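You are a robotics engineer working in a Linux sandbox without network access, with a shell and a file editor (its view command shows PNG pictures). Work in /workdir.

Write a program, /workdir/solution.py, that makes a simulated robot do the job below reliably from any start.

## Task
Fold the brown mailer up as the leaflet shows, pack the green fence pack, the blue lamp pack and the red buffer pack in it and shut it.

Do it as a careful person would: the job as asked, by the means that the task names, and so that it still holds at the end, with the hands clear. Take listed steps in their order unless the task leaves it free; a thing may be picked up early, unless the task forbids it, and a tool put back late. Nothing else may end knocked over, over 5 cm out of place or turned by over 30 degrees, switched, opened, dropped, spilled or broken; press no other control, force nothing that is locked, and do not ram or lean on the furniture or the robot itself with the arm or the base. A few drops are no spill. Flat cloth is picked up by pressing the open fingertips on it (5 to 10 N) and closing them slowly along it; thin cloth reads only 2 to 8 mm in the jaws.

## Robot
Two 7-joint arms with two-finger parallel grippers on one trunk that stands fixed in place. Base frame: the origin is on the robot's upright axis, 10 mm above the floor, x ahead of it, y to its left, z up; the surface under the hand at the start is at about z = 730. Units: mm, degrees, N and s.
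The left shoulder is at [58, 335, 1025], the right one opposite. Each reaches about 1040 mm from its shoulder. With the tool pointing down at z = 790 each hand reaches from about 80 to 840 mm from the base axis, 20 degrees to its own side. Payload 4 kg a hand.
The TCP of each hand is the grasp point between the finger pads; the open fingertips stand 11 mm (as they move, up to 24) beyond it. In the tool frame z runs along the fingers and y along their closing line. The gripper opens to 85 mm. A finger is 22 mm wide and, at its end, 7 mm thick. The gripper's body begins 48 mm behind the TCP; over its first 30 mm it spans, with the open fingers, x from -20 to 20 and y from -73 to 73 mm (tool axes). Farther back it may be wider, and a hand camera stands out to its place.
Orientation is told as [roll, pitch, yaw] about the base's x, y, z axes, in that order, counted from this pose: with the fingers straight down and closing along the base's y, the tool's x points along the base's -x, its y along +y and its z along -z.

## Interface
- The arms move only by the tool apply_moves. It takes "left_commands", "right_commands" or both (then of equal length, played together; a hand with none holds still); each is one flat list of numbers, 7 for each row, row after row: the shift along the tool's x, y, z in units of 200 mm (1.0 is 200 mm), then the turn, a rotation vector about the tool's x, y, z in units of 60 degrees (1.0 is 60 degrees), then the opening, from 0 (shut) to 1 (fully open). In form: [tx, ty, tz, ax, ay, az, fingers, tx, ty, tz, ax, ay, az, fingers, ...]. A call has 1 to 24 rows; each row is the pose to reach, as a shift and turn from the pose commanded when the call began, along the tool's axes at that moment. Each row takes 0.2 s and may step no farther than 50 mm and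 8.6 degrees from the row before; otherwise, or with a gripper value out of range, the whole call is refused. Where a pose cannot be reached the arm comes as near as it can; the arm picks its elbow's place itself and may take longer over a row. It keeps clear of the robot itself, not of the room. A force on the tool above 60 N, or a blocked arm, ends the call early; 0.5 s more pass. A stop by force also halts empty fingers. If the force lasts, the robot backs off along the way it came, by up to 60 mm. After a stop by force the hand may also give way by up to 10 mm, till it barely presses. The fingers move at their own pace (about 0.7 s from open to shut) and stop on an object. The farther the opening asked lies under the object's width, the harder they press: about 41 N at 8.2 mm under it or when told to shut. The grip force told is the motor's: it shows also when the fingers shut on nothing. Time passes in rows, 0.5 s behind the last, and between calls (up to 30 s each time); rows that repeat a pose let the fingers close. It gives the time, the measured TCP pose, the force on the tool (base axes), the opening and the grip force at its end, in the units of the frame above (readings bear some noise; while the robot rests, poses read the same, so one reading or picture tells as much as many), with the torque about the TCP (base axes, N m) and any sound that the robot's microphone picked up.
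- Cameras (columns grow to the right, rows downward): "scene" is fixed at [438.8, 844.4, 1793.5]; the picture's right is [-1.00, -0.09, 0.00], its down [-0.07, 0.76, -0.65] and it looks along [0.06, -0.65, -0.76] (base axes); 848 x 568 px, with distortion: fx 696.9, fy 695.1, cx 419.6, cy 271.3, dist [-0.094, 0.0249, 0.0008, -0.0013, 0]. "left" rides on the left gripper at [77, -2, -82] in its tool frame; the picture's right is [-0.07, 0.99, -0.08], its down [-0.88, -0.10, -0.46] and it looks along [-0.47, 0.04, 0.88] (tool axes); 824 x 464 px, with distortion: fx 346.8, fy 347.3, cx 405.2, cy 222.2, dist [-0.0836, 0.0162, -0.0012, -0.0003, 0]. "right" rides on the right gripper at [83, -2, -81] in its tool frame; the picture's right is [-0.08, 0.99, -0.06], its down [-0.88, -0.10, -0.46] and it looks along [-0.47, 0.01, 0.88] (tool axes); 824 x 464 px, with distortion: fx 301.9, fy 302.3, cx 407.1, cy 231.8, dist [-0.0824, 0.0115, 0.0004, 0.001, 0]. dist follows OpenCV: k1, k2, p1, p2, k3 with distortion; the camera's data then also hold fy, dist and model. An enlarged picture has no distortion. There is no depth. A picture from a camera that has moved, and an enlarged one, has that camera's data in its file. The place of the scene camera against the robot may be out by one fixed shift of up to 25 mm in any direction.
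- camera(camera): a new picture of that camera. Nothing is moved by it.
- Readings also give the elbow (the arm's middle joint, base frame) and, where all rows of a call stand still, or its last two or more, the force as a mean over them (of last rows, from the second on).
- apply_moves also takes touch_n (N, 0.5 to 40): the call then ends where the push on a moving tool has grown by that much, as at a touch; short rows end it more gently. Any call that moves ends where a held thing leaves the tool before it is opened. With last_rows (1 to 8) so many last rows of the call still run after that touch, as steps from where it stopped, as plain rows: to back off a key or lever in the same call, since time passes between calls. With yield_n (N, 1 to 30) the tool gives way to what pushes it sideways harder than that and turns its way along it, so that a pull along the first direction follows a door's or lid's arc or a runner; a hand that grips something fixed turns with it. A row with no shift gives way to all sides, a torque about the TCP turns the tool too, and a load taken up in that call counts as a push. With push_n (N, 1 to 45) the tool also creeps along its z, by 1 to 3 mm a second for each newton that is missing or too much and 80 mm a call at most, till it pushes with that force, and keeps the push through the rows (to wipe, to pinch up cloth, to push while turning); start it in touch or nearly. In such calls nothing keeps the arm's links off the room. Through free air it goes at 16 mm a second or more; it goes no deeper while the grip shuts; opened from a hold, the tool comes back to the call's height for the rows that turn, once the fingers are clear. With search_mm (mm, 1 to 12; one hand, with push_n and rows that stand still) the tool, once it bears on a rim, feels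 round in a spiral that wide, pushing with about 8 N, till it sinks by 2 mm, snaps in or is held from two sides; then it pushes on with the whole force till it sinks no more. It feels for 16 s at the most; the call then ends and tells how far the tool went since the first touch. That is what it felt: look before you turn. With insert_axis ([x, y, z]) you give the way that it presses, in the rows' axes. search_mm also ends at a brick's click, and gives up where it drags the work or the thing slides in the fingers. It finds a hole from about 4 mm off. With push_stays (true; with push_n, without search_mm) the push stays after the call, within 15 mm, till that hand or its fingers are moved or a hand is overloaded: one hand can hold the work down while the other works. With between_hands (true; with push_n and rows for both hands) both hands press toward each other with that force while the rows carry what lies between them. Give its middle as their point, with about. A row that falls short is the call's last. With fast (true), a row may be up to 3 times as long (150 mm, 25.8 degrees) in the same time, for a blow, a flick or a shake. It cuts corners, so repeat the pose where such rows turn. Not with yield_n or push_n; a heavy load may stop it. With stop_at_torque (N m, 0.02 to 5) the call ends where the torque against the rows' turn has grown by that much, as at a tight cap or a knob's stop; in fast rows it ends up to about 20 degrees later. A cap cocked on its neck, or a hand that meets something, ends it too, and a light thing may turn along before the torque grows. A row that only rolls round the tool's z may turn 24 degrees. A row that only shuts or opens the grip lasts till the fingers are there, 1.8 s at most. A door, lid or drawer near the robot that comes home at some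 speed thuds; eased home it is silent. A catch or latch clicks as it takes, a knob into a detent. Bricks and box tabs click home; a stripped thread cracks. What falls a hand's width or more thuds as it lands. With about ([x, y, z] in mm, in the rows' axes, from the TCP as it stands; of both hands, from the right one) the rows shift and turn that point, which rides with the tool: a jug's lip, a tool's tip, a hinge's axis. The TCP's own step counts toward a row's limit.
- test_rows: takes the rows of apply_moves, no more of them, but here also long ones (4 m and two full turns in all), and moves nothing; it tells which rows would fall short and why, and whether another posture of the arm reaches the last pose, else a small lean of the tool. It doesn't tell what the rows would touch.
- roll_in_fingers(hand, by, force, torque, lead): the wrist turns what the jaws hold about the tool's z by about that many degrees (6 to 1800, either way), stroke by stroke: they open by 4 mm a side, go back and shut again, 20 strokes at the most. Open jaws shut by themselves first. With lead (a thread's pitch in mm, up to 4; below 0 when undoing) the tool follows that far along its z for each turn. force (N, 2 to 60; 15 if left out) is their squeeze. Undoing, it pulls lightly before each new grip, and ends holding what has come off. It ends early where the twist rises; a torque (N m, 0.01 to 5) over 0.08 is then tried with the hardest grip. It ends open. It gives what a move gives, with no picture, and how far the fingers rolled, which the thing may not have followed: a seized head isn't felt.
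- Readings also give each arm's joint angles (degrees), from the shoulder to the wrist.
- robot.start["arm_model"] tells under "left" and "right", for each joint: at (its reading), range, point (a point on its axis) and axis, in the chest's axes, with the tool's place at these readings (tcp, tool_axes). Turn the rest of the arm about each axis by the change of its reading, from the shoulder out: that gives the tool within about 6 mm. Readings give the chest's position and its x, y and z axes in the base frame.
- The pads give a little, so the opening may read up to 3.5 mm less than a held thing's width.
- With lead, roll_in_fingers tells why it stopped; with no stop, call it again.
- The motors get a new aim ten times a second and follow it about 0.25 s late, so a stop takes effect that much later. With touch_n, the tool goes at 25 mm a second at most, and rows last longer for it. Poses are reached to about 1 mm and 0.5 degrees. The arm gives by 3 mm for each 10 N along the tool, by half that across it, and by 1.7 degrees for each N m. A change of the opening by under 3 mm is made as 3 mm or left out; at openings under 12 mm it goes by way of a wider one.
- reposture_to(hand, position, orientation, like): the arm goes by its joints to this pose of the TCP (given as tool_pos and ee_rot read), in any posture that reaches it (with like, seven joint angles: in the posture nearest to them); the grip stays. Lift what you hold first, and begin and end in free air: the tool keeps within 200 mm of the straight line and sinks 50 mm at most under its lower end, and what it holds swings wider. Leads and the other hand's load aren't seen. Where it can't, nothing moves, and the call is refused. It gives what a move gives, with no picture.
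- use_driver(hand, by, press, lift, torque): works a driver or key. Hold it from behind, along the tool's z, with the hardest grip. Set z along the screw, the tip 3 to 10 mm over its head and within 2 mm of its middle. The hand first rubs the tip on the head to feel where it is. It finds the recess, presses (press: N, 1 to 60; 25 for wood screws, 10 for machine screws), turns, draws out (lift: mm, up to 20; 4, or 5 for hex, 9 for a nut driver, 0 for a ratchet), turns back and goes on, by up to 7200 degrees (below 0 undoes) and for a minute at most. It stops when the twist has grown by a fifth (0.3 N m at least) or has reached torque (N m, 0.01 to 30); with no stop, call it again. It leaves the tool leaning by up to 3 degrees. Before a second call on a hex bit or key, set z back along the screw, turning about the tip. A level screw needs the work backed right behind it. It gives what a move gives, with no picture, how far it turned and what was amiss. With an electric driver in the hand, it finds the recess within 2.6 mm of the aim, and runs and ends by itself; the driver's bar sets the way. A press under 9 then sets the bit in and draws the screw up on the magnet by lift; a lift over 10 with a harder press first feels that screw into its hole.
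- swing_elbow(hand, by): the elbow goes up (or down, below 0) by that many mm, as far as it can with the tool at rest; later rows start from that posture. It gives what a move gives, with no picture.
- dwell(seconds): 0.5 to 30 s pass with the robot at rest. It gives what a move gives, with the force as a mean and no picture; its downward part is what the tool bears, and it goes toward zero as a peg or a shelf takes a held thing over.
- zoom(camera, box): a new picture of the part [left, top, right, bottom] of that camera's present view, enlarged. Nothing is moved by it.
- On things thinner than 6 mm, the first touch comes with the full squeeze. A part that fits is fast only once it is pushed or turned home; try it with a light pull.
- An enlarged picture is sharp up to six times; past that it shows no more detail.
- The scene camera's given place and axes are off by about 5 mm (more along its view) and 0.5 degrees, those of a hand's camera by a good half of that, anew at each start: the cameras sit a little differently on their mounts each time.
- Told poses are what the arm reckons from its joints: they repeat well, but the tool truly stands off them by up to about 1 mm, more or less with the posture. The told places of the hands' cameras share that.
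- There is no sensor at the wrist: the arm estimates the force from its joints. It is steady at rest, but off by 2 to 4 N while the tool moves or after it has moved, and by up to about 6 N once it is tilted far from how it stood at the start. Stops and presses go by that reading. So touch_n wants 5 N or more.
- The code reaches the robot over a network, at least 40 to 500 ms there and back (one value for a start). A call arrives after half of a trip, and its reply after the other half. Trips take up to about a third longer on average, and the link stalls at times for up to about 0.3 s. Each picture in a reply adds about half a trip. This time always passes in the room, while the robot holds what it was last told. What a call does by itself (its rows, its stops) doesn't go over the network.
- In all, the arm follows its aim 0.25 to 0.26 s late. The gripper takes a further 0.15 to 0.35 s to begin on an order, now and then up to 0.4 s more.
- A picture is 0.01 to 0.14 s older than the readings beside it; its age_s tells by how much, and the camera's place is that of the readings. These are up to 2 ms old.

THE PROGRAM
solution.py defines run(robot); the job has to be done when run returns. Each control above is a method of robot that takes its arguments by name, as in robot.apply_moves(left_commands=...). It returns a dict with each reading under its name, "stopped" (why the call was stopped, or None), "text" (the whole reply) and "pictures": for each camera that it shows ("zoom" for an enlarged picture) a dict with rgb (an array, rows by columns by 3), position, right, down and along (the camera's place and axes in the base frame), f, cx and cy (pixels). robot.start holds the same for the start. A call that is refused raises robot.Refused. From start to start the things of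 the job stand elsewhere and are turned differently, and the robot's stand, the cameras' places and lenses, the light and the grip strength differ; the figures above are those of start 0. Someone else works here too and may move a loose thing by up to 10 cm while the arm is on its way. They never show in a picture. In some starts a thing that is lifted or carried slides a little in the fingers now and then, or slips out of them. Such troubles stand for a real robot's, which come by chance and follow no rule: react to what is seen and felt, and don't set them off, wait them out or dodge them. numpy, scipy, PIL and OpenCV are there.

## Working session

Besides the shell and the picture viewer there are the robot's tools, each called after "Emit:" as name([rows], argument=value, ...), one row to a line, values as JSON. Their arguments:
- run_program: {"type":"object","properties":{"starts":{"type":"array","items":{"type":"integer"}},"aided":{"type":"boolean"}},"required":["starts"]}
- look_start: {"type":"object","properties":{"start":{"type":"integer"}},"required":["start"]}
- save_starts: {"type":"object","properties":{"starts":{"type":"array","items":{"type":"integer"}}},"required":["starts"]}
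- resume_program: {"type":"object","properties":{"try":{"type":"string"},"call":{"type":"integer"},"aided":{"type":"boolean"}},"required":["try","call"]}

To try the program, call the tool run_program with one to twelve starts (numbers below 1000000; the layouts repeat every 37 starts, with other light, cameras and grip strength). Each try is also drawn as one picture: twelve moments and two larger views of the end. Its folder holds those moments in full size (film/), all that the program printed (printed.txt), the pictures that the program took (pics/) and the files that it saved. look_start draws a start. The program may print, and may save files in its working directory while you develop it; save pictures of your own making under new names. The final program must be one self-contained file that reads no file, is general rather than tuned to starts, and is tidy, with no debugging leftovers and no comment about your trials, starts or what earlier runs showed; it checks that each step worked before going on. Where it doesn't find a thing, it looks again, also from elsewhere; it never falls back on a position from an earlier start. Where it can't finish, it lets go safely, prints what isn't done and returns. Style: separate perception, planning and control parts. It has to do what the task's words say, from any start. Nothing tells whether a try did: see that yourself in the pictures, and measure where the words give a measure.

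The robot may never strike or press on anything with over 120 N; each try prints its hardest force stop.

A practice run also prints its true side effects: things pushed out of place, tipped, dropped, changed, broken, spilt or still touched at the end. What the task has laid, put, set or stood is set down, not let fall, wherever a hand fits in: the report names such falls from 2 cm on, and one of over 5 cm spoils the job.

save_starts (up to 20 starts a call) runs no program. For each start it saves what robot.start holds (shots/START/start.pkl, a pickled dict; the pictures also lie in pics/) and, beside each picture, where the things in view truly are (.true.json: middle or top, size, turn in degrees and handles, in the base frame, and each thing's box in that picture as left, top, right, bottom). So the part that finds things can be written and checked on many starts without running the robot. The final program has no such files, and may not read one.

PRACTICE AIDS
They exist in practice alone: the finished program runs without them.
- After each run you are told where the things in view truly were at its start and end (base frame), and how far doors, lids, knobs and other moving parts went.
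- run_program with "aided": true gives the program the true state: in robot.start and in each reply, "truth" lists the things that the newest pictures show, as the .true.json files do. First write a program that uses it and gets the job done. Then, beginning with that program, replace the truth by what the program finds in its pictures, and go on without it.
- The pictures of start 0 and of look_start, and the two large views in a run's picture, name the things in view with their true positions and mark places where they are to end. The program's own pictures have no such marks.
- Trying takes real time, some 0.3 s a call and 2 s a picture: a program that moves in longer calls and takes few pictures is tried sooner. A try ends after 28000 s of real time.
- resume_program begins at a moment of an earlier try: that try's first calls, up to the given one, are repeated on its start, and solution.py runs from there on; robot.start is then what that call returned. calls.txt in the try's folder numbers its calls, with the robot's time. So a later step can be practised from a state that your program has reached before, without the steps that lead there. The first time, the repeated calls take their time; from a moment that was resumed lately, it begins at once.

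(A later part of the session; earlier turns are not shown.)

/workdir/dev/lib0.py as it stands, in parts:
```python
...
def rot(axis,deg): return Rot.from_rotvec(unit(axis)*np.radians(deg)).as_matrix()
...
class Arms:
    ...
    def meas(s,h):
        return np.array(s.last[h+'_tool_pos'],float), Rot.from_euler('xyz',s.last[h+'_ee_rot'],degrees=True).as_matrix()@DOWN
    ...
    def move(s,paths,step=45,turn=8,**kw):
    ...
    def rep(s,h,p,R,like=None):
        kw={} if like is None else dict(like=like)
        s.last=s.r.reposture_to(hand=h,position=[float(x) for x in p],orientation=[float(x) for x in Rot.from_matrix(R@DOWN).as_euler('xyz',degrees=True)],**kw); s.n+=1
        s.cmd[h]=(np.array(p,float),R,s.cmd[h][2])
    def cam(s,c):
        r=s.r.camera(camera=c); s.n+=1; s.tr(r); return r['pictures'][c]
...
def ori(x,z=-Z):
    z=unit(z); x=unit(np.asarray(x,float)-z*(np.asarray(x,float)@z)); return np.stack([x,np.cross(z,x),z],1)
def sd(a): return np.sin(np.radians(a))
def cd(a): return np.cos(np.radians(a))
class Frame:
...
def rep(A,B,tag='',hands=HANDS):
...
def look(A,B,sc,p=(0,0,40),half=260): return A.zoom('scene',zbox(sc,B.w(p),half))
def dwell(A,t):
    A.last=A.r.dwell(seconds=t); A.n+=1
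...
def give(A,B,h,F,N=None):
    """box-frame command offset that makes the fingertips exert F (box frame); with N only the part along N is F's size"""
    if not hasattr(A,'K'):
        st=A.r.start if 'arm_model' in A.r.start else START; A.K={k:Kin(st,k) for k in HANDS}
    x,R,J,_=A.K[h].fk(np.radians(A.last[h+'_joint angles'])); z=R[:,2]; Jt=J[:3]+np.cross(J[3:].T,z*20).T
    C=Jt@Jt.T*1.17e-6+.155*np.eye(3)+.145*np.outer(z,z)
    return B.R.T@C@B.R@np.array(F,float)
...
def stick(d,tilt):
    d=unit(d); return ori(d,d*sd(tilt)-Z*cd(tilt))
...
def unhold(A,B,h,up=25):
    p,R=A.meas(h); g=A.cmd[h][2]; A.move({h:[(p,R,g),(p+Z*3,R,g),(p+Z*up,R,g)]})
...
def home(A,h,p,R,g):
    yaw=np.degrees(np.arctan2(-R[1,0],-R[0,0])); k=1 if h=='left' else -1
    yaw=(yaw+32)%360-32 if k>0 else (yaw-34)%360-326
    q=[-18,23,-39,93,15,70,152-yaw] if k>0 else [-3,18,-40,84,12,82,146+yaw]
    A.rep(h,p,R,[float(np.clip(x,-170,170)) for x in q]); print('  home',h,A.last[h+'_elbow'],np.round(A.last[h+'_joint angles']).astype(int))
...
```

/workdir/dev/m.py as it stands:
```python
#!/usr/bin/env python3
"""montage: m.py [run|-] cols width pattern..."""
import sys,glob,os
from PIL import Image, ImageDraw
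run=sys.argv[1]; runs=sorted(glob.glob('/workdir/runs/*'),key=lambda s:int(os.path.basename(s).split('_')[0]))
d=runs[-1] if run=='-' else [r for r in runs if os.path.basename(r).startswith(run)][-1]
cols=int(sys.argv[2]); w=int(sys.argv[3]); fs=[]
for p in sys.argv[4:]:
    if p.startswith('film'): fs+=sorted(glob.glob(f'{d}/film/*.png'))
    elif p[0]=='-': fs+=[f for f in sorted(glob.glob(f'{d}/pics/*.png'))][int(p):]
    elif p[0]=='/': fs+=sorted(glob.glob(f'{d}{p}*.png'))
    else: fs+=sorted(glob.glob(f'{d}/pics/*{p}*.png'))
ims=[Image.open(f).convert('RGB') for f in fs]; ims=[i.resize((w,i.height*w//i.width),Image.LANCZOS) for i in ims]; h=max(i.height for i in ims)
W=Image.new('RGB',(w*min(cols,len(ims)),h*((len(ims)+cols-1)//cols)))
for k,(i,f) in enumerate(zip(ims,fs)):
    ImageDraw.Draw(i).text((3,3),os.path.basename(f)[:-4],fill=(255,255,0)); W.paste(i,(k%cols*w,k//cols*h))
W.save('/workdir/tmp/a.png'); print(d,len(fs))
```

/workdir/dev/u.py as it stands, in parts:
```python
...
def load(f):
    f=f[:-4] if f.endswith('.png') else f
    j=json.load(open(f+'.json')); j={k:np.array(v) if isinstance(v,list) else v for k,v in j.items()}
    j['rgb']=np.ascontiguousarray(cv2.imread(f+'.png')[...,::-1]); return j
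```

Emit:
resume_program(try="040_start19", call=229, aided=true)

```text
start 19: the program ran to its end; ended at 939 s after 26 calls; force stops 0; side effects: parcel right side is still touched; parcel right inner is still touched; picture: runs/041_start19/film.png
truly, at the start (base frame, mm): brown mailer middle [515.0, -13.0, 743.0], turned -103.0 degrees; green fence pack middle [534.0, -325.0, 749.0], turned 155.0 degrees; brown mailer inside top [519.0, -14.0, 744.0], turned -103.0 degrees; blue lamp pack middle [382.0, 306.0, 750.0], turned 89.0 degrees; red buffer pack middle [464.0, 337.0, 749.0], turned -88.0 degrees; brown mailer left inner wall middle [563.0, 195.0, 743.0], turned to 0.0 degrees (shut 90.0, open 0.0); brown mailer left front ear middle [448.0, 139.0, 743.0], turned to -0.0 degrees (shut 90.0, open 0.0); brown mailer left wall top middle [555.0, 160.0, 743.0], turned to 0.0 degrees (shut 90.0, open 0.0); brown mailer left outer wall middle [546.0, 123.0, 743.0], turned to 0.0 degrees (shut 90.0, open 0.0); blue plug middle [546.0, 464.0, 748.0], turned 102.0 degrees; brown mailer right outer wall middle [484.0, -149.0, 743.0], turned to 0.0 degrees (shut 90.0, open 0.0); brown mailer right wall top middle [475.0, -185.0, 743.0], turned to 0.0 degrees (shut 90.0, open 0.0); brown mailer right front ear middle [388.0, -119.0, 743.0], turned to -0.0 degrees (shut 90.0, open 0.0); brown mailer right inner wall middle [467.0, -220.0, 743.0], turned to 0.0 degrees (shut 90.0, open 0.0); brown mailer left back ear middle [641.0, 94.0, 743.0], turned to 0.0 degrees (shut 90.0, open 0.0); yellow plug middle [578.0, 486.0, 748.0], turned 103.0 degrees
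truly, at the end (base frame, mm): brown mailer middle [467.0, -3.0, 743.0], turned -91.0 degrees; green fence pack middle [534.0, -325.0, 749.0], turned 155.0 degrees; brown mailer inside top [472.0, -3.0, 744.0], turned -91.0 degrees; blue lamp pack middle [382.0, 306.0, 750.0], turned 89.0 degrees; red buffer pack middle [464.0, 337.0, 749.0], turned -88.0 degrees; brown mailer right front ear middle [429.0, -105.0, 775.0], turned to 89.6 degrees (shut 90.0, open 0.0); brown mailer right wall top middle [466.0, -106.0, 810.0], turned to 89.3 degrees (shut 90.0, open 0.0); brown mailer right inner wall middle [466.0, -102.0, 777.0], turned to 91.1 degrees (shut 90.0, open 0.0); brown mailer right outer wall middle [466.0, -109.0, 777.0], turned to 89.6 degrees (shut 90.0, open 0.0); brown mailer right back ear middle [503.0, -106.0, 776.0], turned to 89.6 degrees (shut 90.0, open 0.0); brown mailer front wall middle [401.0, -2.0, 776.0], turned to 90.9 degrees (shut 90.0, open 0.0); brown mailer right lid wing middle [515.0, -110.0, 877.0], turned to 61.1 degrees (shut 90.0, open 0.0); brown mailer back wall middle [535.0, -4.0, 777.0], turned to 89.1 degrees (shut 90.0, open 0.0); brown mailer lid middle [539.0, -4.0, 876.0], turned to -2.4 degrees (shut 90.0, open 0.0); brown mailer left lid wing middle [540.0, 115.0, 876.0], turned to 1.0 degrees (shut 90.0, open 0.0); brown mailer left wall top middle [469.0, 100.0, 810.0], turned to 94.6 degrees (shut 90.0, open 0.0)
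truly, parts that move: brown mailer left inner wall turns from 90 (shut) to 0 (open) degrees: 0 at the start, 0 to 106.7 on the way, 84.8 at the end; brown mailer left front ear turns from 90 (shut) to 0 (open) degrees: -0 at the start, -0 to 93.1 on the way, 89.6 at the end; brown mailer left wall top turns from 90 (shut) to 0 (open) degrees: 0 at the start, 0 to 99.1 on the way, 94.6 at the end; brown mailer left outer wall turns from 90 (shut) to 0 (open) degrees: 0 at the start, 0 to 90.4 on the way, 89.6 at the end; brown mailer right outer wall turns from 90 (shut) to 0 (open) degrees: 0 at the start, 0 to 90.3 on the way, 89.6 at the end; brown mailer right wall top turns from 90 (shut) to 0 (open) degrees: 0 at the start, 0 to 89.4 on the way, 89.3 at the end; brown mailer right front ear turns from 90 (shut) to 0 (open) degrees: -0 at the start, -0 to 89.6 on the way, 89.6 at the end; brown mailer right inner wall turns from 90 (shut) to 0 (open) degrees: 0 at the start, 0 to 107.3 on the way, 91.1 at the end
  home right [150.2, -369.9, 1433.8] [-19  14 -61 127  47  38 103]
9.4
6 lift: L[-259.7 -9. 118.2] f[-3 0 1] box[ 1 -1 30]-0/9 rt=89 ri=91 ro=90 rbe=90 F=91 rw=61 B=87 lid=-2
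9 down: L[-223.8 -9.8 21.7] f[-3 -1 0] box[-2 -1 4]-0/1 rt=89 li=6 ri=91 ro=90 lt=7 rbe=90 lo=13 F=91 rw=61 lfe=87 B=87
11 up: L[-114.5 -9.8 120.2] f[-2 1 1] box[-2 -2 2]-0/0 rt=89 li=4 ri=91 ro=90 lt=5 rbe=90 lo=88 F=91 lfe=90 rw=61 B~88
14 90: L[-86. -9.8 71.4] f[-2 0 3] box[-1 -1 2]-0/0 lt=77 li=11 rt=89 ri=91 ro=90 lo=90 lfe=90 rbe=90 lbe=90 F=91 B~88
17 135: L[-93.9 -9.7 36.5] f[2 0 0] box[-2 -1 2]-0/0 lt=99 li=32 lo=90 rt=89 lfe=90 ri=91 ro=90 lbe=90 rbe=90 F=91 rw=61 B~88
9.1
19 squeeze: L[-102.8 -9.4 19.7] f[-5 -1 5] box[ 0 -1 2]-0/0 li=107 lo=90 lt=74 lfe=90 rt=89 ri=91 ro=90 lbe=90 rbe=90 F=91 rw=61 B~88
  ! 20 heard: click, click
20 off: L[-101.6 0.5 80.8] f[ 0 -1 -2] box[-1 -2 2]-0/0 rt=89 lt=80 ri=91 ro=90 li=99 lo=90 rbe=90 lbe=90 lfe=90 F=91 B~89 [click, click]
21 press: L[-100.6 0.2 69.3] f[ 2 1 32] box[-1 -2 2]-0/0 lt=95 rt=89 ri=91 ro=90 li=85 lo=90 lbe=90 lfe=90 rbe=90 F=91 B~89
26 end: L[-200.1 -59. 198.1] f[0 0 0] R[101.5 -25.1 34.2] f[1 0 4] box[-1 -2 2]-0/0 rt=89 ri=91 ro=90 rbe=90 F=91 rw=61 B=89 lid=-2 lt=95 li=85
```

```bash
cd /workdir
tail -1 runs/041_start19/calls.txt
cat >> dev/lib0.py <<'E'
def wing(A,B,D,sc,k,h,v0):
    L,W,H=D; P=B.pose; R=stick(-k*U,80); uc=L/2-11.3; z=H+.53*W; r=H-22
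    def ov(p,g=62,r=r,b=0): return P([k*(uc+r*cd(p)+5*sd(p)),v0-r*sd(p)+7*cd(p)+b,z],R,g,R.T@(-V*(g/2+3.5)))
    A.move({h:[ov(0,r=r+60,b=22),ov(0,b=22)]}); A.cam(h)
    for ps in ((0,15,30,45),(60,75,90),(105,120,135)):
        A.move({h:[ov(p,np.interp(p,[90,135],[62,38])) for p in ps]}); A.cam('scene'); dwell(A,.5); rep(A,B,ps[-1],[h])
    g=r*sd(23)+3.1
    A.move({h:[P([k*(uc-r*cd(23)),v0+1.5-g/2,z],R,g)]*3}); look(A,B,sc,[0,50,130],200); A.cam('scene'); dwell(A,9); rep(A,B,'held',[h])
    A.move({h:[ov(p,np.interp(p,[90,135],[62,42])) for p in (135,120,105,90)]+[P([k*(uc+70),v0-15,z],R,62)]}); rep(A,B,'rel',[h])
def tuck(A,B,D,sc,k,h,v0,top=105):
    L,W,H=D; P=B.pose; C=np.array([k*(L/2-36),v0,H+W-2.2]); r=H-35
    def at(t,g,out=0): e=np.array([0,-sd(t),cd(t)]); return P(C+e*r+k*U*out,ori(e,-k*U),g)
    A.move({h:[at(0,50,110),at(0,50)]}); A.cam(h); A.cam('scene'); A.move({h:[at(0,0)]}); print(A.last[h+'_width'],A.last[h+'_joint angles'])
    A.move({h:[at(t,0) for t in np.linspace(0,top,16)]}); look(A,B,sc,[0,50,160],200); A.cam('scene'); dwell(A,5); rep(A,B,'tuck',[h])
    A.move({h:[at(t,0) for t in np.linspace(top,60,7)]}); A.move({h:[at(60,40)]}); A.move({h:[at(60,40,110)]}); rep(A,B,'rel',[h])
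E
cat > dev/e.py <<'E'
def run(robot):
    A=Arms(robot); B=Frame([467,-3,741.5],-91); D=L,W,H=211,134,67
    sc=A.cam('scene'); P=B.pose; h='left'; o='right'; k=-1
    c=A.cmd[o]; A.move({o:[(c[0]+B.R@give(A,B,o,-15*Z),c[1],0)]})
    tuck(A,B,D,sc,k,h,74); wing(A,B,D,sc,k,h,72)
    look(A,B,sc,[0,50,130],200); A.cam('scene')
E
dev/mk; python3 - <<'E'
import json,glob
for n in range(20):
    T={}
    for f in glob.glob(f'/workdir/shots/{n}/pics/*.true.json'):
        j=json.load(open(f)); j=j if isinstance(j,list) else j.get('things',j)
        for t in j: T[t['name']]=t
    print(n,*[T.get(k,{}).get('size') for k in ('brown mailer','brown mailer inside','green fence pack','blue lamp pack','red buffer pack')])
E
```

```text
255 938.7 s dwell
0 [216.0, 132.0, 3.0] [172.0, 105.0] [111.0, 53.0, 16.0] [91.0, 46.0, 15.0] [79.0, 44.0, 15.0]
1 [200.0, 131.0, 3.0] [156.0, 105.0] [112.0, 53.0, 16.0] [101.0, 51.0, 15.0] [79.0, 44.0, 15.0]
2 [225.0, 133.0, 3.0] [180.0, 106.0] [112.0, 53.0, 18.0] [89.0, 45.0, 16.0] [80.0, 45.0, 15.0]
3 [215.0, 121.0, 3.0] [170.0, 94.0] [119.0, 56.0, 17.0] [89.0, 45.0, 15.0] [83.0, 47.0, 17.0]
4 [209.0, 136.0, 3.0] [164.0, 109.0] [112.0, 53.0, 16.0] [93.0, 47.0, 15.0] [86.0, 49.0, 15.0]
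5 [214.0, 132.0, 3.0] [170.0, 106.0] [115.0, 54.0, 18.0] [98.0, 50.0, 16.0] [83.0, 47.0, 16.0]
6 [228.0, 136.0, 3.0] [183.0, 109.0] [106.0, 50.0, 16.0] [99.0, 50.0, 16.0] [78.0, 44.0, 15.0]
7 [214.0, 127.0, 3.0] [170.0, 101.0] [113.0, 54.0, 16.0] [99.0, 50.0, 16.0] [77.0, 43.0, 17.0]
8 [216.0, 124.0, 3.0] [172.0, 97.0] [115.0, 54.0, 18.0] [88.0, 45.0, 17.0] [83.0, 46.0, 17.0]
9 [215.0, 135.0, 3.0] [171.0, 108.0] [113.0, 53.0, 16.0] [98.0, 49.0, 15.0] [80.0, 45.0, 17.0]
10 [215.0, 124.0, 3.0] [171.0, 97.0] [110.0, 52.0, 18.0] [101.0, 51.0, 16.0] [86.0, 48.0, 16.0]
11 [216.0, 121.0, 3.0] [171.0, 95.0] [102.0, 48.0, 18.0] [91.0, 46.0, 16.0] [85.0, 48.0, 17.0]
12 [225.0, 132.0, 3.0] [181.0, 105.0] [118.0, 56.0, 18.0] [88.0, 45.0, 15.0] [78.0, 44.0, 17.0]
13 [196.0, 124.0, 3.0] [152.0, 97.0] [108.0, 51.0, 18.0] [93.0, 47.0, 17.0] [78.0, 44.0, 15.0]
14 [200.0, 123.0, 3.0] [156.0, 96.0] [118.0, 56.0, 16.0] [93.0, 47.0, 17.0] [78.0, 44.0, 15.0]
15 [225.0, 124.0, 3.0] [181.0, 97.0] [110.0, 52.0, 17.0] [88.0, 44.0, 15.0] [77.0, 43.0, 16.0]
16 [213.0, 130.0, 3.0] [169.0, 103.0] [110.0, 52.0, 17.0] [100.0, 50.0, 16.0] [79.0, 44.0, 17.0]
17 [205.0, 122.0, 3.0] [161.0, 95.0] [116.0, 55.0, 17.0] [98.0, 49.0, 16.0] [83.0, 47.0, 15.0]
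18 [212.0, 134.0, 3.0] [168.0, 107.0] [110.0, 52.0, 17.0] [91.0, 46.0, 17.0] [82.0, 46.0, 16.0]
19 [211.0, 134.0, 3.0] [167.0, 107.0] [116.0, 55.0, 16.0] [96.0, 49.0, 17.0] [79.0, 44.0, 16.0]
```

Emit:
resume_program(try="041_start19", call=255, aided=true)

```text
start 19: the program ran to its end; ended at 988 s after 31 calls; force stops 0; side effects: parcel right side is still touched; parcel right inner is still touched; picture: runs/042_start19/film.png
truly, at the start (base frame, mm): brown mailer middle [515.0, -13.0, 743.0], turned -103.0 degrees; green fence pack middle [534.0, -325.0, 749.0], turned 155.0 degrees; brown mailer inside top [519.0, -14.0, 744.0], turned -103.0 degrees; blue lamp pack middle [382.0, 306.0, 750.0], turned 89.0 degrees; red buffer pack middle [464.0, 337.0, 749.0], turned -88.0 degrees; brown mailer left inner wall middle [563.0, 195.0, 743.0], turned to 0.0 degrees (shut 90.0, open 0.0); brown mailer left front ear middle [448.0, 139.0, 743.0], turned to -0.0 degrees (shut 90.0, open 0.0); brown mailer left wall top middle [555.0, 160.0, 743.0], turned to 0.0 degrees (shut 90.0, open 0.0); brown mailer left outer wall middle [546.0, 123.0, 743.0], turned to 0.0 degrees (shut 90.0, open 0.0); blue plug middle [546.0, 464.0, 748.0], turned 102.0 degrees; brown mailer right outer wall middle [484.0, -149.0, 743.0], turned to 0.0 degrees (shut 90.0, open 0.0); brown mailer right wall top middle [475.0, -185.0, 743.0], turned to 0.0 degrees (shut 90.0, open 0.0); brown mailer right front ear middle [388.0, -119.0, 743.0], turned to -0.0 degrees (shut 90.0, open 0.0); brown mailer right inner wall middle [467.0, -220.0, 743.0], turned to 0.0 degrees (shut 90.0, open 0.0); brown mailer left back ear middle [641.0, 94.0, 743.0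], turned to 0.0 degrees (shut 90.0, open 0.0); yellow plug middle [578.0, 486.0, 748.0], turned 103.0 degrees
truly, at the end (base frame, mm): brown mailer middle [467.0, -5.0, 743.0], turned -91.0 degrees; green fence pack middle [534.0, -325.0, 749.0], turned 155.0 degrees; red buffer pack middle [464.0, 337.0, 749.0], turned -88.0 degrees; brown mailer right front ear middle [429.0, -106.0, 775.0], turned to 89.6 degrees (shut 90.0, open 0.0); brown mailer right wall top middle [465.0, -107.0, 810.0], turned to 89.5 degrees (shut 90.0, open 0.0); brown mailer right outer wall middle [465.0, -110.0, 777.0], turned to 89.7 degrees (shut 90.0, open 0.0); brown mailer left lid wing middle [513.0, 88.0, 876.0], turned to 92.1 degrees (shut 90.0, open 0.0); brown mailer front wall middle [400.0, -3.0, 776.0], turned to 90.6 degrees (shut 90.0, open 0.0); brown mailer right lid wing middle [513.0, -112.0, 876.0], turned to 61.2 degrees (shut 90.0, open 0.0); brown mailer left wall top middle [469.0, 98.0, 810.0], turned to 94.5 degrees (shut 90.0, open 0.0); brown mailer left back ear middle [506.0, 97.0, 775.0], turned to 89.6 degrees (shut 90.0, open 0.0); brown mailer left outer wall middle [469.0, 101.0, 777.0], turned to 89.6 degrees (shut 90.0, open 0.0); brown mailer back wall middle [534.0, -6.0, 777.0], turned to 89.9 degrees (shut 90.0, open 0.0); brown mailer left inner wall middle [469.0, 94.0, 776.0], turned to 84.8 degrees (shut 90.0, open 0.0); brown mailer lid middle [536.0, -6.0, 876.0], turned to -1.7 degrees (shut 90.0, open 0.0); brown mailer tuck flap middle [512.0, -5.0, 956.0], turned to 61.7 degrees (shut 90.0, open 0.0)
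truly, parts that move: brown mailer left inner wall turns from 90 (shut) to 0 (open) degrees: 0 at the start, 0 to 108.7 on the way, 84.8 at the end; brown mailer left front ear turns from 90 (shut) to 0 (open) degrees: -0 at the start, -0 to 91.7 on the way, 89.6 at the end; brown mailer left wall top turns from 90 (shut) to 0 (open) degrees: 0 at the start, 0 to 99.1 on the way, 94.5 at the end; brown mailer left outer wall turns from 90 (shut) to 0 (open) degrees: 0 at the start, 0 to 90.4 on the way, 89.6 at the end; brown mailer right outer wall turns from 90 (shut) to 0 (open) degrees: 0 at the start, 0 to 90.3 on the way, 89.7 at the end; brown mailer right wall top turns from 90 (shut) to 0 (open) degrees: 0 at the start, 0 to 89.5 on the way, 89.5 at the end; brown mailer right front ear turns from 90 (shut) to 0 (open) degrees: -0 at the start, -0 to 89.6 on the way, 89.6 at the end; brown mailer right inner wall turns from 90 (shut) to 0 (open) degrees: 0 at the start, 0 to 91.2 on the way, 91 at the end
3.1 [-44.2, 86.3, -73.2, 94.9, -20.7, 44.2, 114.5]
10 tuck: L[-69. 42.6 190.5] f[-4 0 7] box[0 1 2]0/0 rt=89 ri=91 ro=90 tuck flap=107 F=91 rw=61 lt=95 B=89 lbe=90 li=85
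13 rel: L[-179.5 46.4 214.4] f[-4 3 3] box[1 1 2]0/0 rt=89 ri=91 ro=90 F=91 rw=61 B=89 lt=95 tuck flap=62 li=85 lfe=90
18 45: L[-130.2 79.7 137.6] f[-6 3 2] box[ 1 -1 2]1/1 rt=89 ro=90 lw=25 rw=61 F=91 lt=95 lbe=90 lo=90 li=85 B=91 lid=5 lfe=90
21 90: L[-100.2 61.7 137.7] f[-10 2 2] box[1 0 4]0/1 lw=77 rt=90 ro=90 lt=95 rw=61 lbe=90 F=91 lo=90 li=85 lid=4 B=91 lfe=90
24 135: L[-66.4 58. 137.8] f[-6 1 3] box[2 1 4]0/1 lw=131 rt=90 ro=90 lt=95 lbe=90 F=91 rw=61 li=85 lo=90 tuck flap=62 B=91
28 held: L[-52.9 62.7 137.7] f[-4 -2 4] box[2 1 2]0/1 lw=155 rt=90 ro=90 lid=-2 lt=94 F=91 tuck flap=62 lbe=90 rw=61 li=85 lo=90 B=90
29 rel: L[-163.7 56.8 138. ] f[-5 2 3] box[2 0 2]0/0 rt=90 ro=90 lw=92 F=91 rw=61 lt=94 lbe=90 lo=90 B=90 li=85 lfe=90 lid=-2
```

```bash
cd /workdir && python3 dev/m.py - 3 560 zoom left; tail -1 runs/042_start19/calls.txt
```

```text
/workdir/runs/042_start19 5
286 988.3 s camera
```

View /workdir/tmp/a.png

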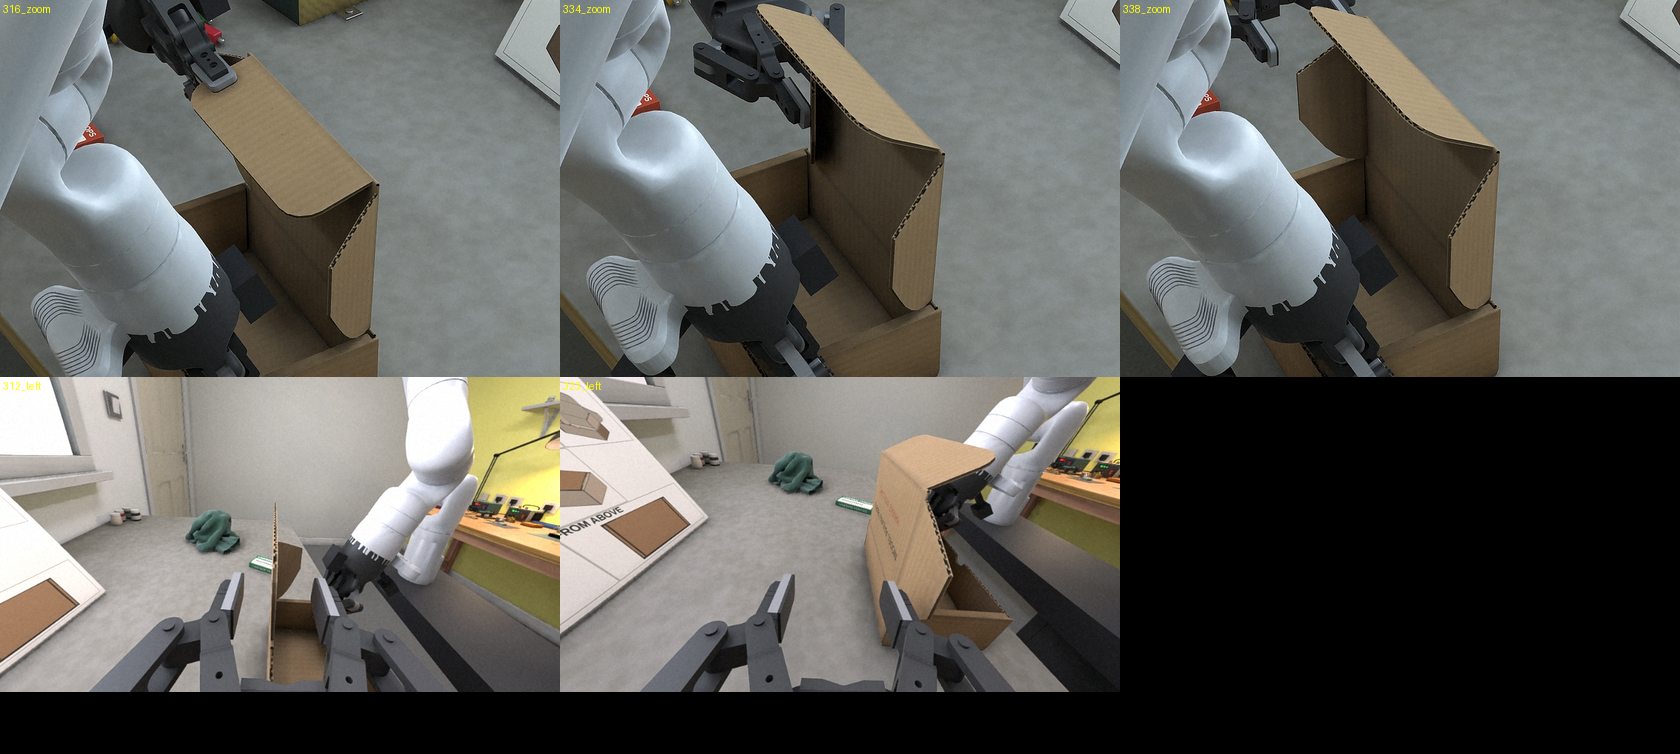

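```bash
cd /workdir
cat >> dev/lib0.py <<'E'
def shut(A,B,D,sc,h,u,cam):
    L,W,H=D; P=B.pose; Q=np.array([u,W/2+1,H+1.5]); Ll=W-3.7; r=H-32
    a=lambda t: np.array([0,-sd(t),cd(t)]); n=lambda t: np.array([0,cd(t),sd(t)])
    def at(th,ta,lam,m=0,up=0):
        T=Q+Ll*a(th)+r*a(th+ta)+1.5*n(th+ta); g=(Q+1.5*n(th)-T)@n(th)/(n(lam)@n(th))+m
        return P(T+n(lam)*g/2+Z*up,rot(U,lam)@ori(cam),g),T+n(lam)*g,g
    A.move({h:[at(0,62,0,14,60)[0],at(0,62,0,14,15)[0]]}); rep(A,B,'at',[h])
    th1=next(t for t in range(30,90) if (Ll*a(t)+(H-7)*a(t+107))[2]<-10)
    for q in ((1,75,0,12),(2,85,0,10),(15,95,0,8),(30,102,5,2),(45,108,12,0),(th1-8,108,15,0),(th1,106,15,0)):
        A.move({h:[at(*q)[0]]},step=8); look(A,B,sc,[0,0,110],200); A.cam('scene'); dwell(A,.5); rep(A,B,q)
    _,E,g=at(th1,106,15); s=(E-Q)@a(th1)
    def pr(th,lam,F=0): return P(Q+s*a(th)+1.5*n(th)-n(lam)*g/2+Z*max(0,-7*sd(lam))+give(A,B,h,-F*Z),rot(U,lam)@ori(cam),g)
    for q in ((th1+5,0),(80,-12),(86,-18),(90,-18),(90,-18,12)):
        A.move({h:[pr(*q)]},step=6); A.cam('scene'); dwell(A,.5); rep(A,B,q)
    look(A,B,sc,[0,0,60],200); A.cam('scene'); dwell(A,10)
    A.move({h:[pr(70,-18),P([200,0,200],ori(cam),g)]}); rep(A,B,'off')
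E
cat > dev/e.py <<'E'
def run(robot):
    A=Arms(robot); B=Frame([467,-5,741.5],-91); D=L,W,H=211,134,67
    sc=A.cam('scene'); P=B.pose; h='right'; o='left'
    RP=rot(U,22)@ori(-V); t=np.array([-L/2+3.5,-25,35])
    A.move({o:[P([-240,20,180],stick(U,80),30)]}); home(A,o,*P([-220,-50,170],RP,30))
    A.move({o:[P(t+[0,-28,70],RP,30),P(t,RP,30)]}); A.move({o:[P(t,RP,0)]}); A.move({o:[P(t+give(A,B,o,-15*Z),RP,0)]}); print(A.last['left_width'])
    p,R=A.meas(h); A.move({h:[(p,R,30)]*4+[(p-R[:,2]*80,R,30),P([240,-30,170],RP,30)]}); home(A,h,*P([240,60,170],stick(-U,80),30))
    wing(A,B,D,sc,1,h,72)
    p,R=A.meas(o); RH=rot(V,-50)@ori(-V); off=ori(-V).T@(U*15); e=np.array([-L/2+2,10,H+3])
    A.move({o:[(p,R,30)]*4+[(p-R[:,2]*70,R,30),P(e+[-40,-40,40],RH,30,off),P(e+[-8,0,15],RH,30,off)]})
    A.move({o:[P(e,RH,30,off),P(e+give(A,B,o,-25*Z),RH,30,off)]},step=4); rep(A,B,'hold',[o]); print(A.last['left_width'])
    A.move({h:[P([220,50,300],stick(-U,60),45),P([150,50,300],ori(-U),45)]})
    shut(A,B,D,sc,h,0,-U)
    unhold(A,B,o); A.move({o:[P([-250,0,200],ori(-V),30)]}); dwell(A,20); look(A,B,sc,[0,0,60],200); A.cam('scene'); dwell(A,.5); rep(A,B,'end')
E
dev/mk
```

```text
(no output)
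```

Emit:
resume_program(try="042_start19", call=286, aided=true)

```text
start 19: the program ran to its end; ended at 1120 s after 83 calls; force stops 0; side effects: none; picture: runs/043_start19/film.png
truly, at the start (base frame, mm): brown mailer middle [515.0, -13.0, 743.0], turned -103.0 degrees; green fence pack middle [534.0, -325.0, 749.0], turned 155.0 degrees; brown mailer inside top [519.0, -14.0, 744.0], turned -103.0 degrees; blue lamp pack middle [382.0, 306.0, 750.0], turned 89.0 degrees; red buffer pack middle [464.0, 337.0, 749.0], turned -88.0 degrees; brown mailer left inner wall middle [563.0, 195.0, 743.0], turned to 0.0 degrees (shut 90.0, open 0.0); brown mailer left front ear middle [448.0, 139.0, 743.0], turned to -0.0 degrees (shut 90.0, open 0.0); brown mailer left wall top middle [555.0, 160.0, 743.0], turned to 0.0 degrees (shut 90.0, open 0.0); brown mailer left outer wall middle [546.0, 123.0, 743.0], turned to 0.0 degrees (shut 90.0, open 0.0); blue plug middle [546.0, 464.0, 748.0], turned 102.0 degrees; brown mailer right outer wall middle [484.0, -149.0, 743.0], turned to 0.0 degrees (shut 90.0, open 0.0); brown mailer right wall top middle [475.0, -185.0, 743.0], turned to 0.0 degrees (shut 90.0, open 0.0); brown mailer right front ear middle [388.0, -119.0, 743.0], turned to -0.0 degrees (shut 90.0, open 0.0); brown mailer right inner wall middle [467.0, -220.0, 743.0], turned to 0.0 degrees (shut 90.0, open 0.0); brown mailer left back ear middle [641.0, 94.0, 743.0], turned to 0.0 degrees (shut 90.0, open 0.0); yellow plug middle [578.0, 486.0, 748.0], turned 103.0 degrees
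truly, at the end (base frame, mm): brown mailer middle [465.0, -15.0, 743.0], turned -89.0 degrees; green fence pack middle [534.0, -325.0, 749.0], turned 155.0 degrees; brown mailer inside top [469.0, -15.0, 744.0], turned -89.0 degrees; blue lamp pack middle [382.0, 306.0, 750.0], turned 89.0 degrees; red buffer pack middle [464.0, 337.0, 749.0], turned -88.0 degrees; brown mailer right lid wing middle [464.0, -108.0, 826.0], turned to 92.1 degrees (shut 90.0, open 0.0); brown mailer right wall top middle [466.0, -117.0, 810.0], turned to 88.3 degrees (shut 90.0, open 0.0); brown mailer right outer wall middle [466.0, -120.0, 777.0], turned to 89.6 degrees (shut 90.0, open 0.0); brown mailer right inner wall middle [466.0, -113.0, 777.0], turned to 91.1 degrees (shut 90.0, open 0.0); brown mailer right front ear middle [430.0, -118.0, 775.0], turned to 89.6 degrees (shut 90.0, open 0.0); brown mailer right back ear middle [503.0, -117.0, 775.0], turned to 89.6 degrees (shut 90.0, open 0.0); brown mailer tuck flap middle [394.0, -16.0, 872.0], turned to 55.5 degrees (shut 90.0, open 0.0); brown mailer lid middle [476.0, -14.0, 847.0], turned to 54.8 degrees (shut 90.0, open 0.0); brown mailer left lid wing middle [461.0, 79.0, 826.0], turned to 91.9 degrees (shut 90.0, open 0.0); brown mailer left wall top middle [464.0, 88.0, 810.0], turned to 93.4 degrees (shut 90.0, open 0.0); brown mailer left outer wall middle [463.0, 91.0, 777.0], turned to 89.6 degrees (shut 90.0, open 0.0)
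truly, parts that move: brown mailer left inner wall turns from 90 (shut) to 0 (open) degrees: 0 at the start, 0 to 86 on the way, 86 at the end; brown mailer left front ear turns from 90 (shut) to 0 (open) degrees: -0 at the start, -0 to -0 on the way, -0 at the end; brown mailer left wall top turns from 90 (shut) to 0 (open) degrees: 0 at the start, 0 to 94.6 on the way, 93.4 at the end; brown mailer left outer wall turns from 90 (shut) to 0 (open) degrees: 0 at the start, 0 to 89.9 on the way, 89.6 at the end; brown mailer right outer wall turns from 90 (shut) to 0 (open) degrees: 0 at the start, 0 to 90.3 on the way, 89.6 at the end; brown mailer right wall top turns from 90 (shut) to 0 (open) degrees: 0 at the start, 0 to 89.5 on the way, 88.3 at the end; brown mailer right front ear turns from 90 (shut) to 0 (open) degrees: -0 at the start, -0 to 89.9 on the way, 89.6 at the end; brown mailer right inner wall turns from 90 (shut) to 0 (open) degrees: 0 at the start, 0 to 91.2 on the way, 91.1 at the end
ox[ 1 -1 2]0/0 lt=94 tuck flap=62 lo=90 li=86 lbe=90 lw=92 B=90 rw=92 F=90 rt=88
32 (1, 75, 0, 12): L[-113.7 10. 55.3] f[-2 1 21] R[ -0.2 55.5 209.7] f[0 1 3] box[ 1 -1 2]0/0 tuck flap=78 lt=94 lo=90 li=86 lbe=90 lw=92 rw=92 B=90 F=90 rt=88
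36 (2, 85, 0, 10): L[-113.7 10. 55.3] f[-2 1 21] R[ 0.4 51.4 203. ] f[1 2 4] box[ 1 -1 2]0/0 tuck flap=86 lt=94 lo=90 li=86 lbe=90 lw=92 rw=92 B=90 F=90 rt=88
40 (15, 95, 0, 8): L[-113.6 10. 55.3] f[-2 1 21] R[ 0.3 23. 184.9] f[1 3 1] box[ 1 -1 2]0/0 tuck flap=96 lt=94 lo=90 li=86 lw=92 lid=12 rw=92 B=91 F=90 rt=88 ri=91
  stop 41 stopped in row 5 (right hand): the held thing left the tool
45 (30, 102, 5, 2): L[-113.2 9.9 56.3] f[-3 -2 6] R[ -0.3 -3.2 161.4] f[1 0 4] box[ 1 -1 2]0/0 tuck flap=105 lt=94 lo=90 li=86 lw=92 lid=26 rw=92 B=91 rt=88 F=90 ri=91
49 (45, 108, 12, 0): L[-113.2 10. 56.3] f[-3 -1 6] R[ -0.4 -20.6 135.5] f[-1 0 4] box[ 1 -1 2]0/0 tuck flap=111 lt=94 lo=90 lw=92 li=86 lid=41 rw=92 F=90 rt=88 B=91 ri=91
53 (60, 108, 15, 0): L[-113. 10.2 56.2] f[-3 0 5] R[ -0.7 -30.2 107.2] f[1 0 5] box[1 0 2]1/0 tuck flap=109 lt=94 lw=92 lo=90 li=86 lid=57 F=90 rw=92 rt=88 B=91 rfe=90
57 (68, 106, 15, 0): L[-113.2 10.1 56. ] f[-2 1 5] R[ 0. -28.5 96.9] f[ 4 -1 14] box[2 5 2]1/0 tuck flap=100 lt=94 lw=92 lo=90 lid=62 li=86 F=90 rw=92 rt=88 B=91 rfe=90
  stop 58 stopped in row 2 (right hand): the held thing left the tool
61 (73, 0): L[-114.1 10.1 54.9] f[-3 1 3] R[ 0.1 -32.9 91.7] f[0 2 1] box[3 8 2]1/0 lt=93 lw=92 lo=90 tuck flap=71 lid=73 li=86 F=89 rw=92 rt=88 B=91 rfe=90
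64 (80, -12): L[-114.1 10.1 54.9] f[-3 1 3] R[ -0.5 -34.1 91.5] f[1 4 2] box[4 7 2]1/0 lt=93 lw=92 lo=90 lid=78 li=86 tuck flap=65 F=89 rw=92 rt=88 B=91 rfe=90
67 (86, -18): L[-114.1 10. 54.9] f[-2 0 3] R[ -0.4 -34.8 87.3] f[0 3 2] box[4 6 2]1/0 lt=93 lo=90 lid=84 lw=92 li=86 tuck flap=65 F=89 rw=92 rt=88 B=91 rfe=90
70 (90, -18): L[-114. 10. 54.9] f[-2 0 2] R[ -0.3 -33.3 83.6] f[0 2 6] box[4 6 2]1/0 lt=93 lid=85 lo=90 lw=92 li=86 tuck flap=59 F=90 rw=92 rt=88 B=91 rfe=90
73 (90, -18, 12): L[-114. 10.1 54.9] f[-2 0 3] R[ 1.6 -34.2 76.9] f[0 3 4] box[ 5 -2 2]1/0 lid=86 lt=93 lo=90 lw=92 li=86 tuck flap=56 F=91 B=91 rw=92 rt=88 ri=91
77 off: L[-114. 10.1 54.8] f[-3 0 3] R[200.5 -0.1 200. ] f[2 2 0] box[10 -2 2]2/0 lt=93 lo=90 lw=92 li=86 lid=55 B=91 rw=92 F=91 rt=88 tuck flap=56 ro=90
83 end: L[-253.8 1.5 205.6] f[0 1 0] R[200. -0.1 200.4] f[ 1 2 -1] box[10 -2 2]2/0 rw=92 rt=88 ro=90 ri=91 rfe=90 rbe=90 tuck flap=56 lid=55 lw=92 lt=93 lo=90 F~91 B~91
```

```bash
cd /workdir && head -16 runs/043_start19/printed.txt | cut -c1-170; python3 dev/m.py - 3 560 zoom; grep -n -B1 -A1 "^3[0-9][0-9] " runs/043_start19/calls.txt | sed -n 12,22p
```

```text
  home left [137.0, 384.1, 1434.9] [-29  14 -63 128  45  33 115]
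9.4
  home right [265.0, -685.9, 1117.1] [-59  78 -60  89 -17  64 118]
13 45: R[129.6 79.8 138.4] f[1 4 1] box[ 0 -1 2]0/0 lt=94 lo=90 li=86 rw=61 lw=92 F=91 rt=88 rbe=90 ro=90 ri=91 B=90
16 90: R[ 99.5 61.5 138.7] f[2 4 2] box[ 0 -1 2]0/0 rw=88 lt=94 lo=90 li=86 rt=88 lw=92 F=91 rbe=90 ro=90 ri=91 B~90
19 135: R[ 65.8 57.8 138.2] f[2 3 2] box[0 0 2]1/0 rw=133 lt=95 lo=90 li=86 rt=88 rbe=90 F=91 lw=92 tuck flap=62 ri=91 B~90
23 held: R[ 53. 62.7 138.6] f[1 2 1] box[0 0 2]1/0 rw=157 lt=95 lo=90 li=86 lbe=90 lid=-2 rt=88 tuck flap=62 F=90 lw=92 rbe=90 B~89
24 rel: R[164.7 56.7 138.5] f[0 4 2] box[ 1 -1 2]0/0 lt=95 lo=90 li=86 lbe=90 rw=92 F=90 lw=92 rt=88 rbe=90 ro=90 B=90
26 hold: L[-113.6 10.1 55.4] f[-2 1 22] box[ 1 -1 2]0/0 lt=94 lo=90 li=86 lbe=90 lw=92 rw=92 rt=88 rbe=90 ro=90 ri=91 B=90
32.5
28 at: R[ 0.1 60.4 231.5] f[1 2 0] box[ 1 -1 2]0/0 lt=94 tuck flap=62 lo=90 li=86 lbe=90 lw=92 B=90 rw=92 F=90 rt=88
32 (1, 75, 0, 12): L[-113.7 10. 55.3] f[-2 1 21] R[ -0.2 55.5 209.7] f[0 1 3] box[ 1 -1 2]0/0 tuck flap=78 lt=94 lo=90 li=86 lbe=90 lw=92 rw=92 B=90 F=90 rt=88
36 (2, 85, 0, 10): L[-113.7 10. 55.3] f[-2 1 21] R[ 0.4 51.4 203. ] f[1 2 4] box[ 1 -1 2]0/0 tuck flap=86 lt=94 lo=90 li=86 lbe=90 lw=92 rw=92 B=90 F=90 rt=88
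40 (15, 95, 0, 8): L[-113.6 10. 55.3] f[-2 1 21] R[ 0.3 23. 184.9] f[1 3 1] box[ 1 -1 2]0/0 tuck flap=96 lt=94 lo=90 li=86 lw=92 lid=12 rw=92 B=91 F=90 rt=88 ri=91
  stop 41 stopped in row 5 (right hand): the held thing left the tool
45 (30, 102, 5, 2): L[-113.2 9.9 56.3] f[-3 -2 6] R[ -0.3 -3.2 161.4] f[1 0 4] box[ 1 -1 2]0/0 tuck flap=105 lt=94 lo=90 li=86 lw=92 lid=26 rw=92 B=91 rt=88 F=90 ri=91
/workdir/runs/043_start19 10
310:310 1030.5 s apply_moves
311:311 1034.1 s apply_moves
312:312 1036.6 s apply_moves
313:313 1039.8 s apply_moves
314:314 1041.7 s apply_moves
315:315 1043.5 s apply_moves
316:316 1043.6 s zoom
317:317 1043.9 s camera
318:318 1045.1 s dwell
319:319 1046.5 s apply_moves
320:320 1046.6 s zoom
```

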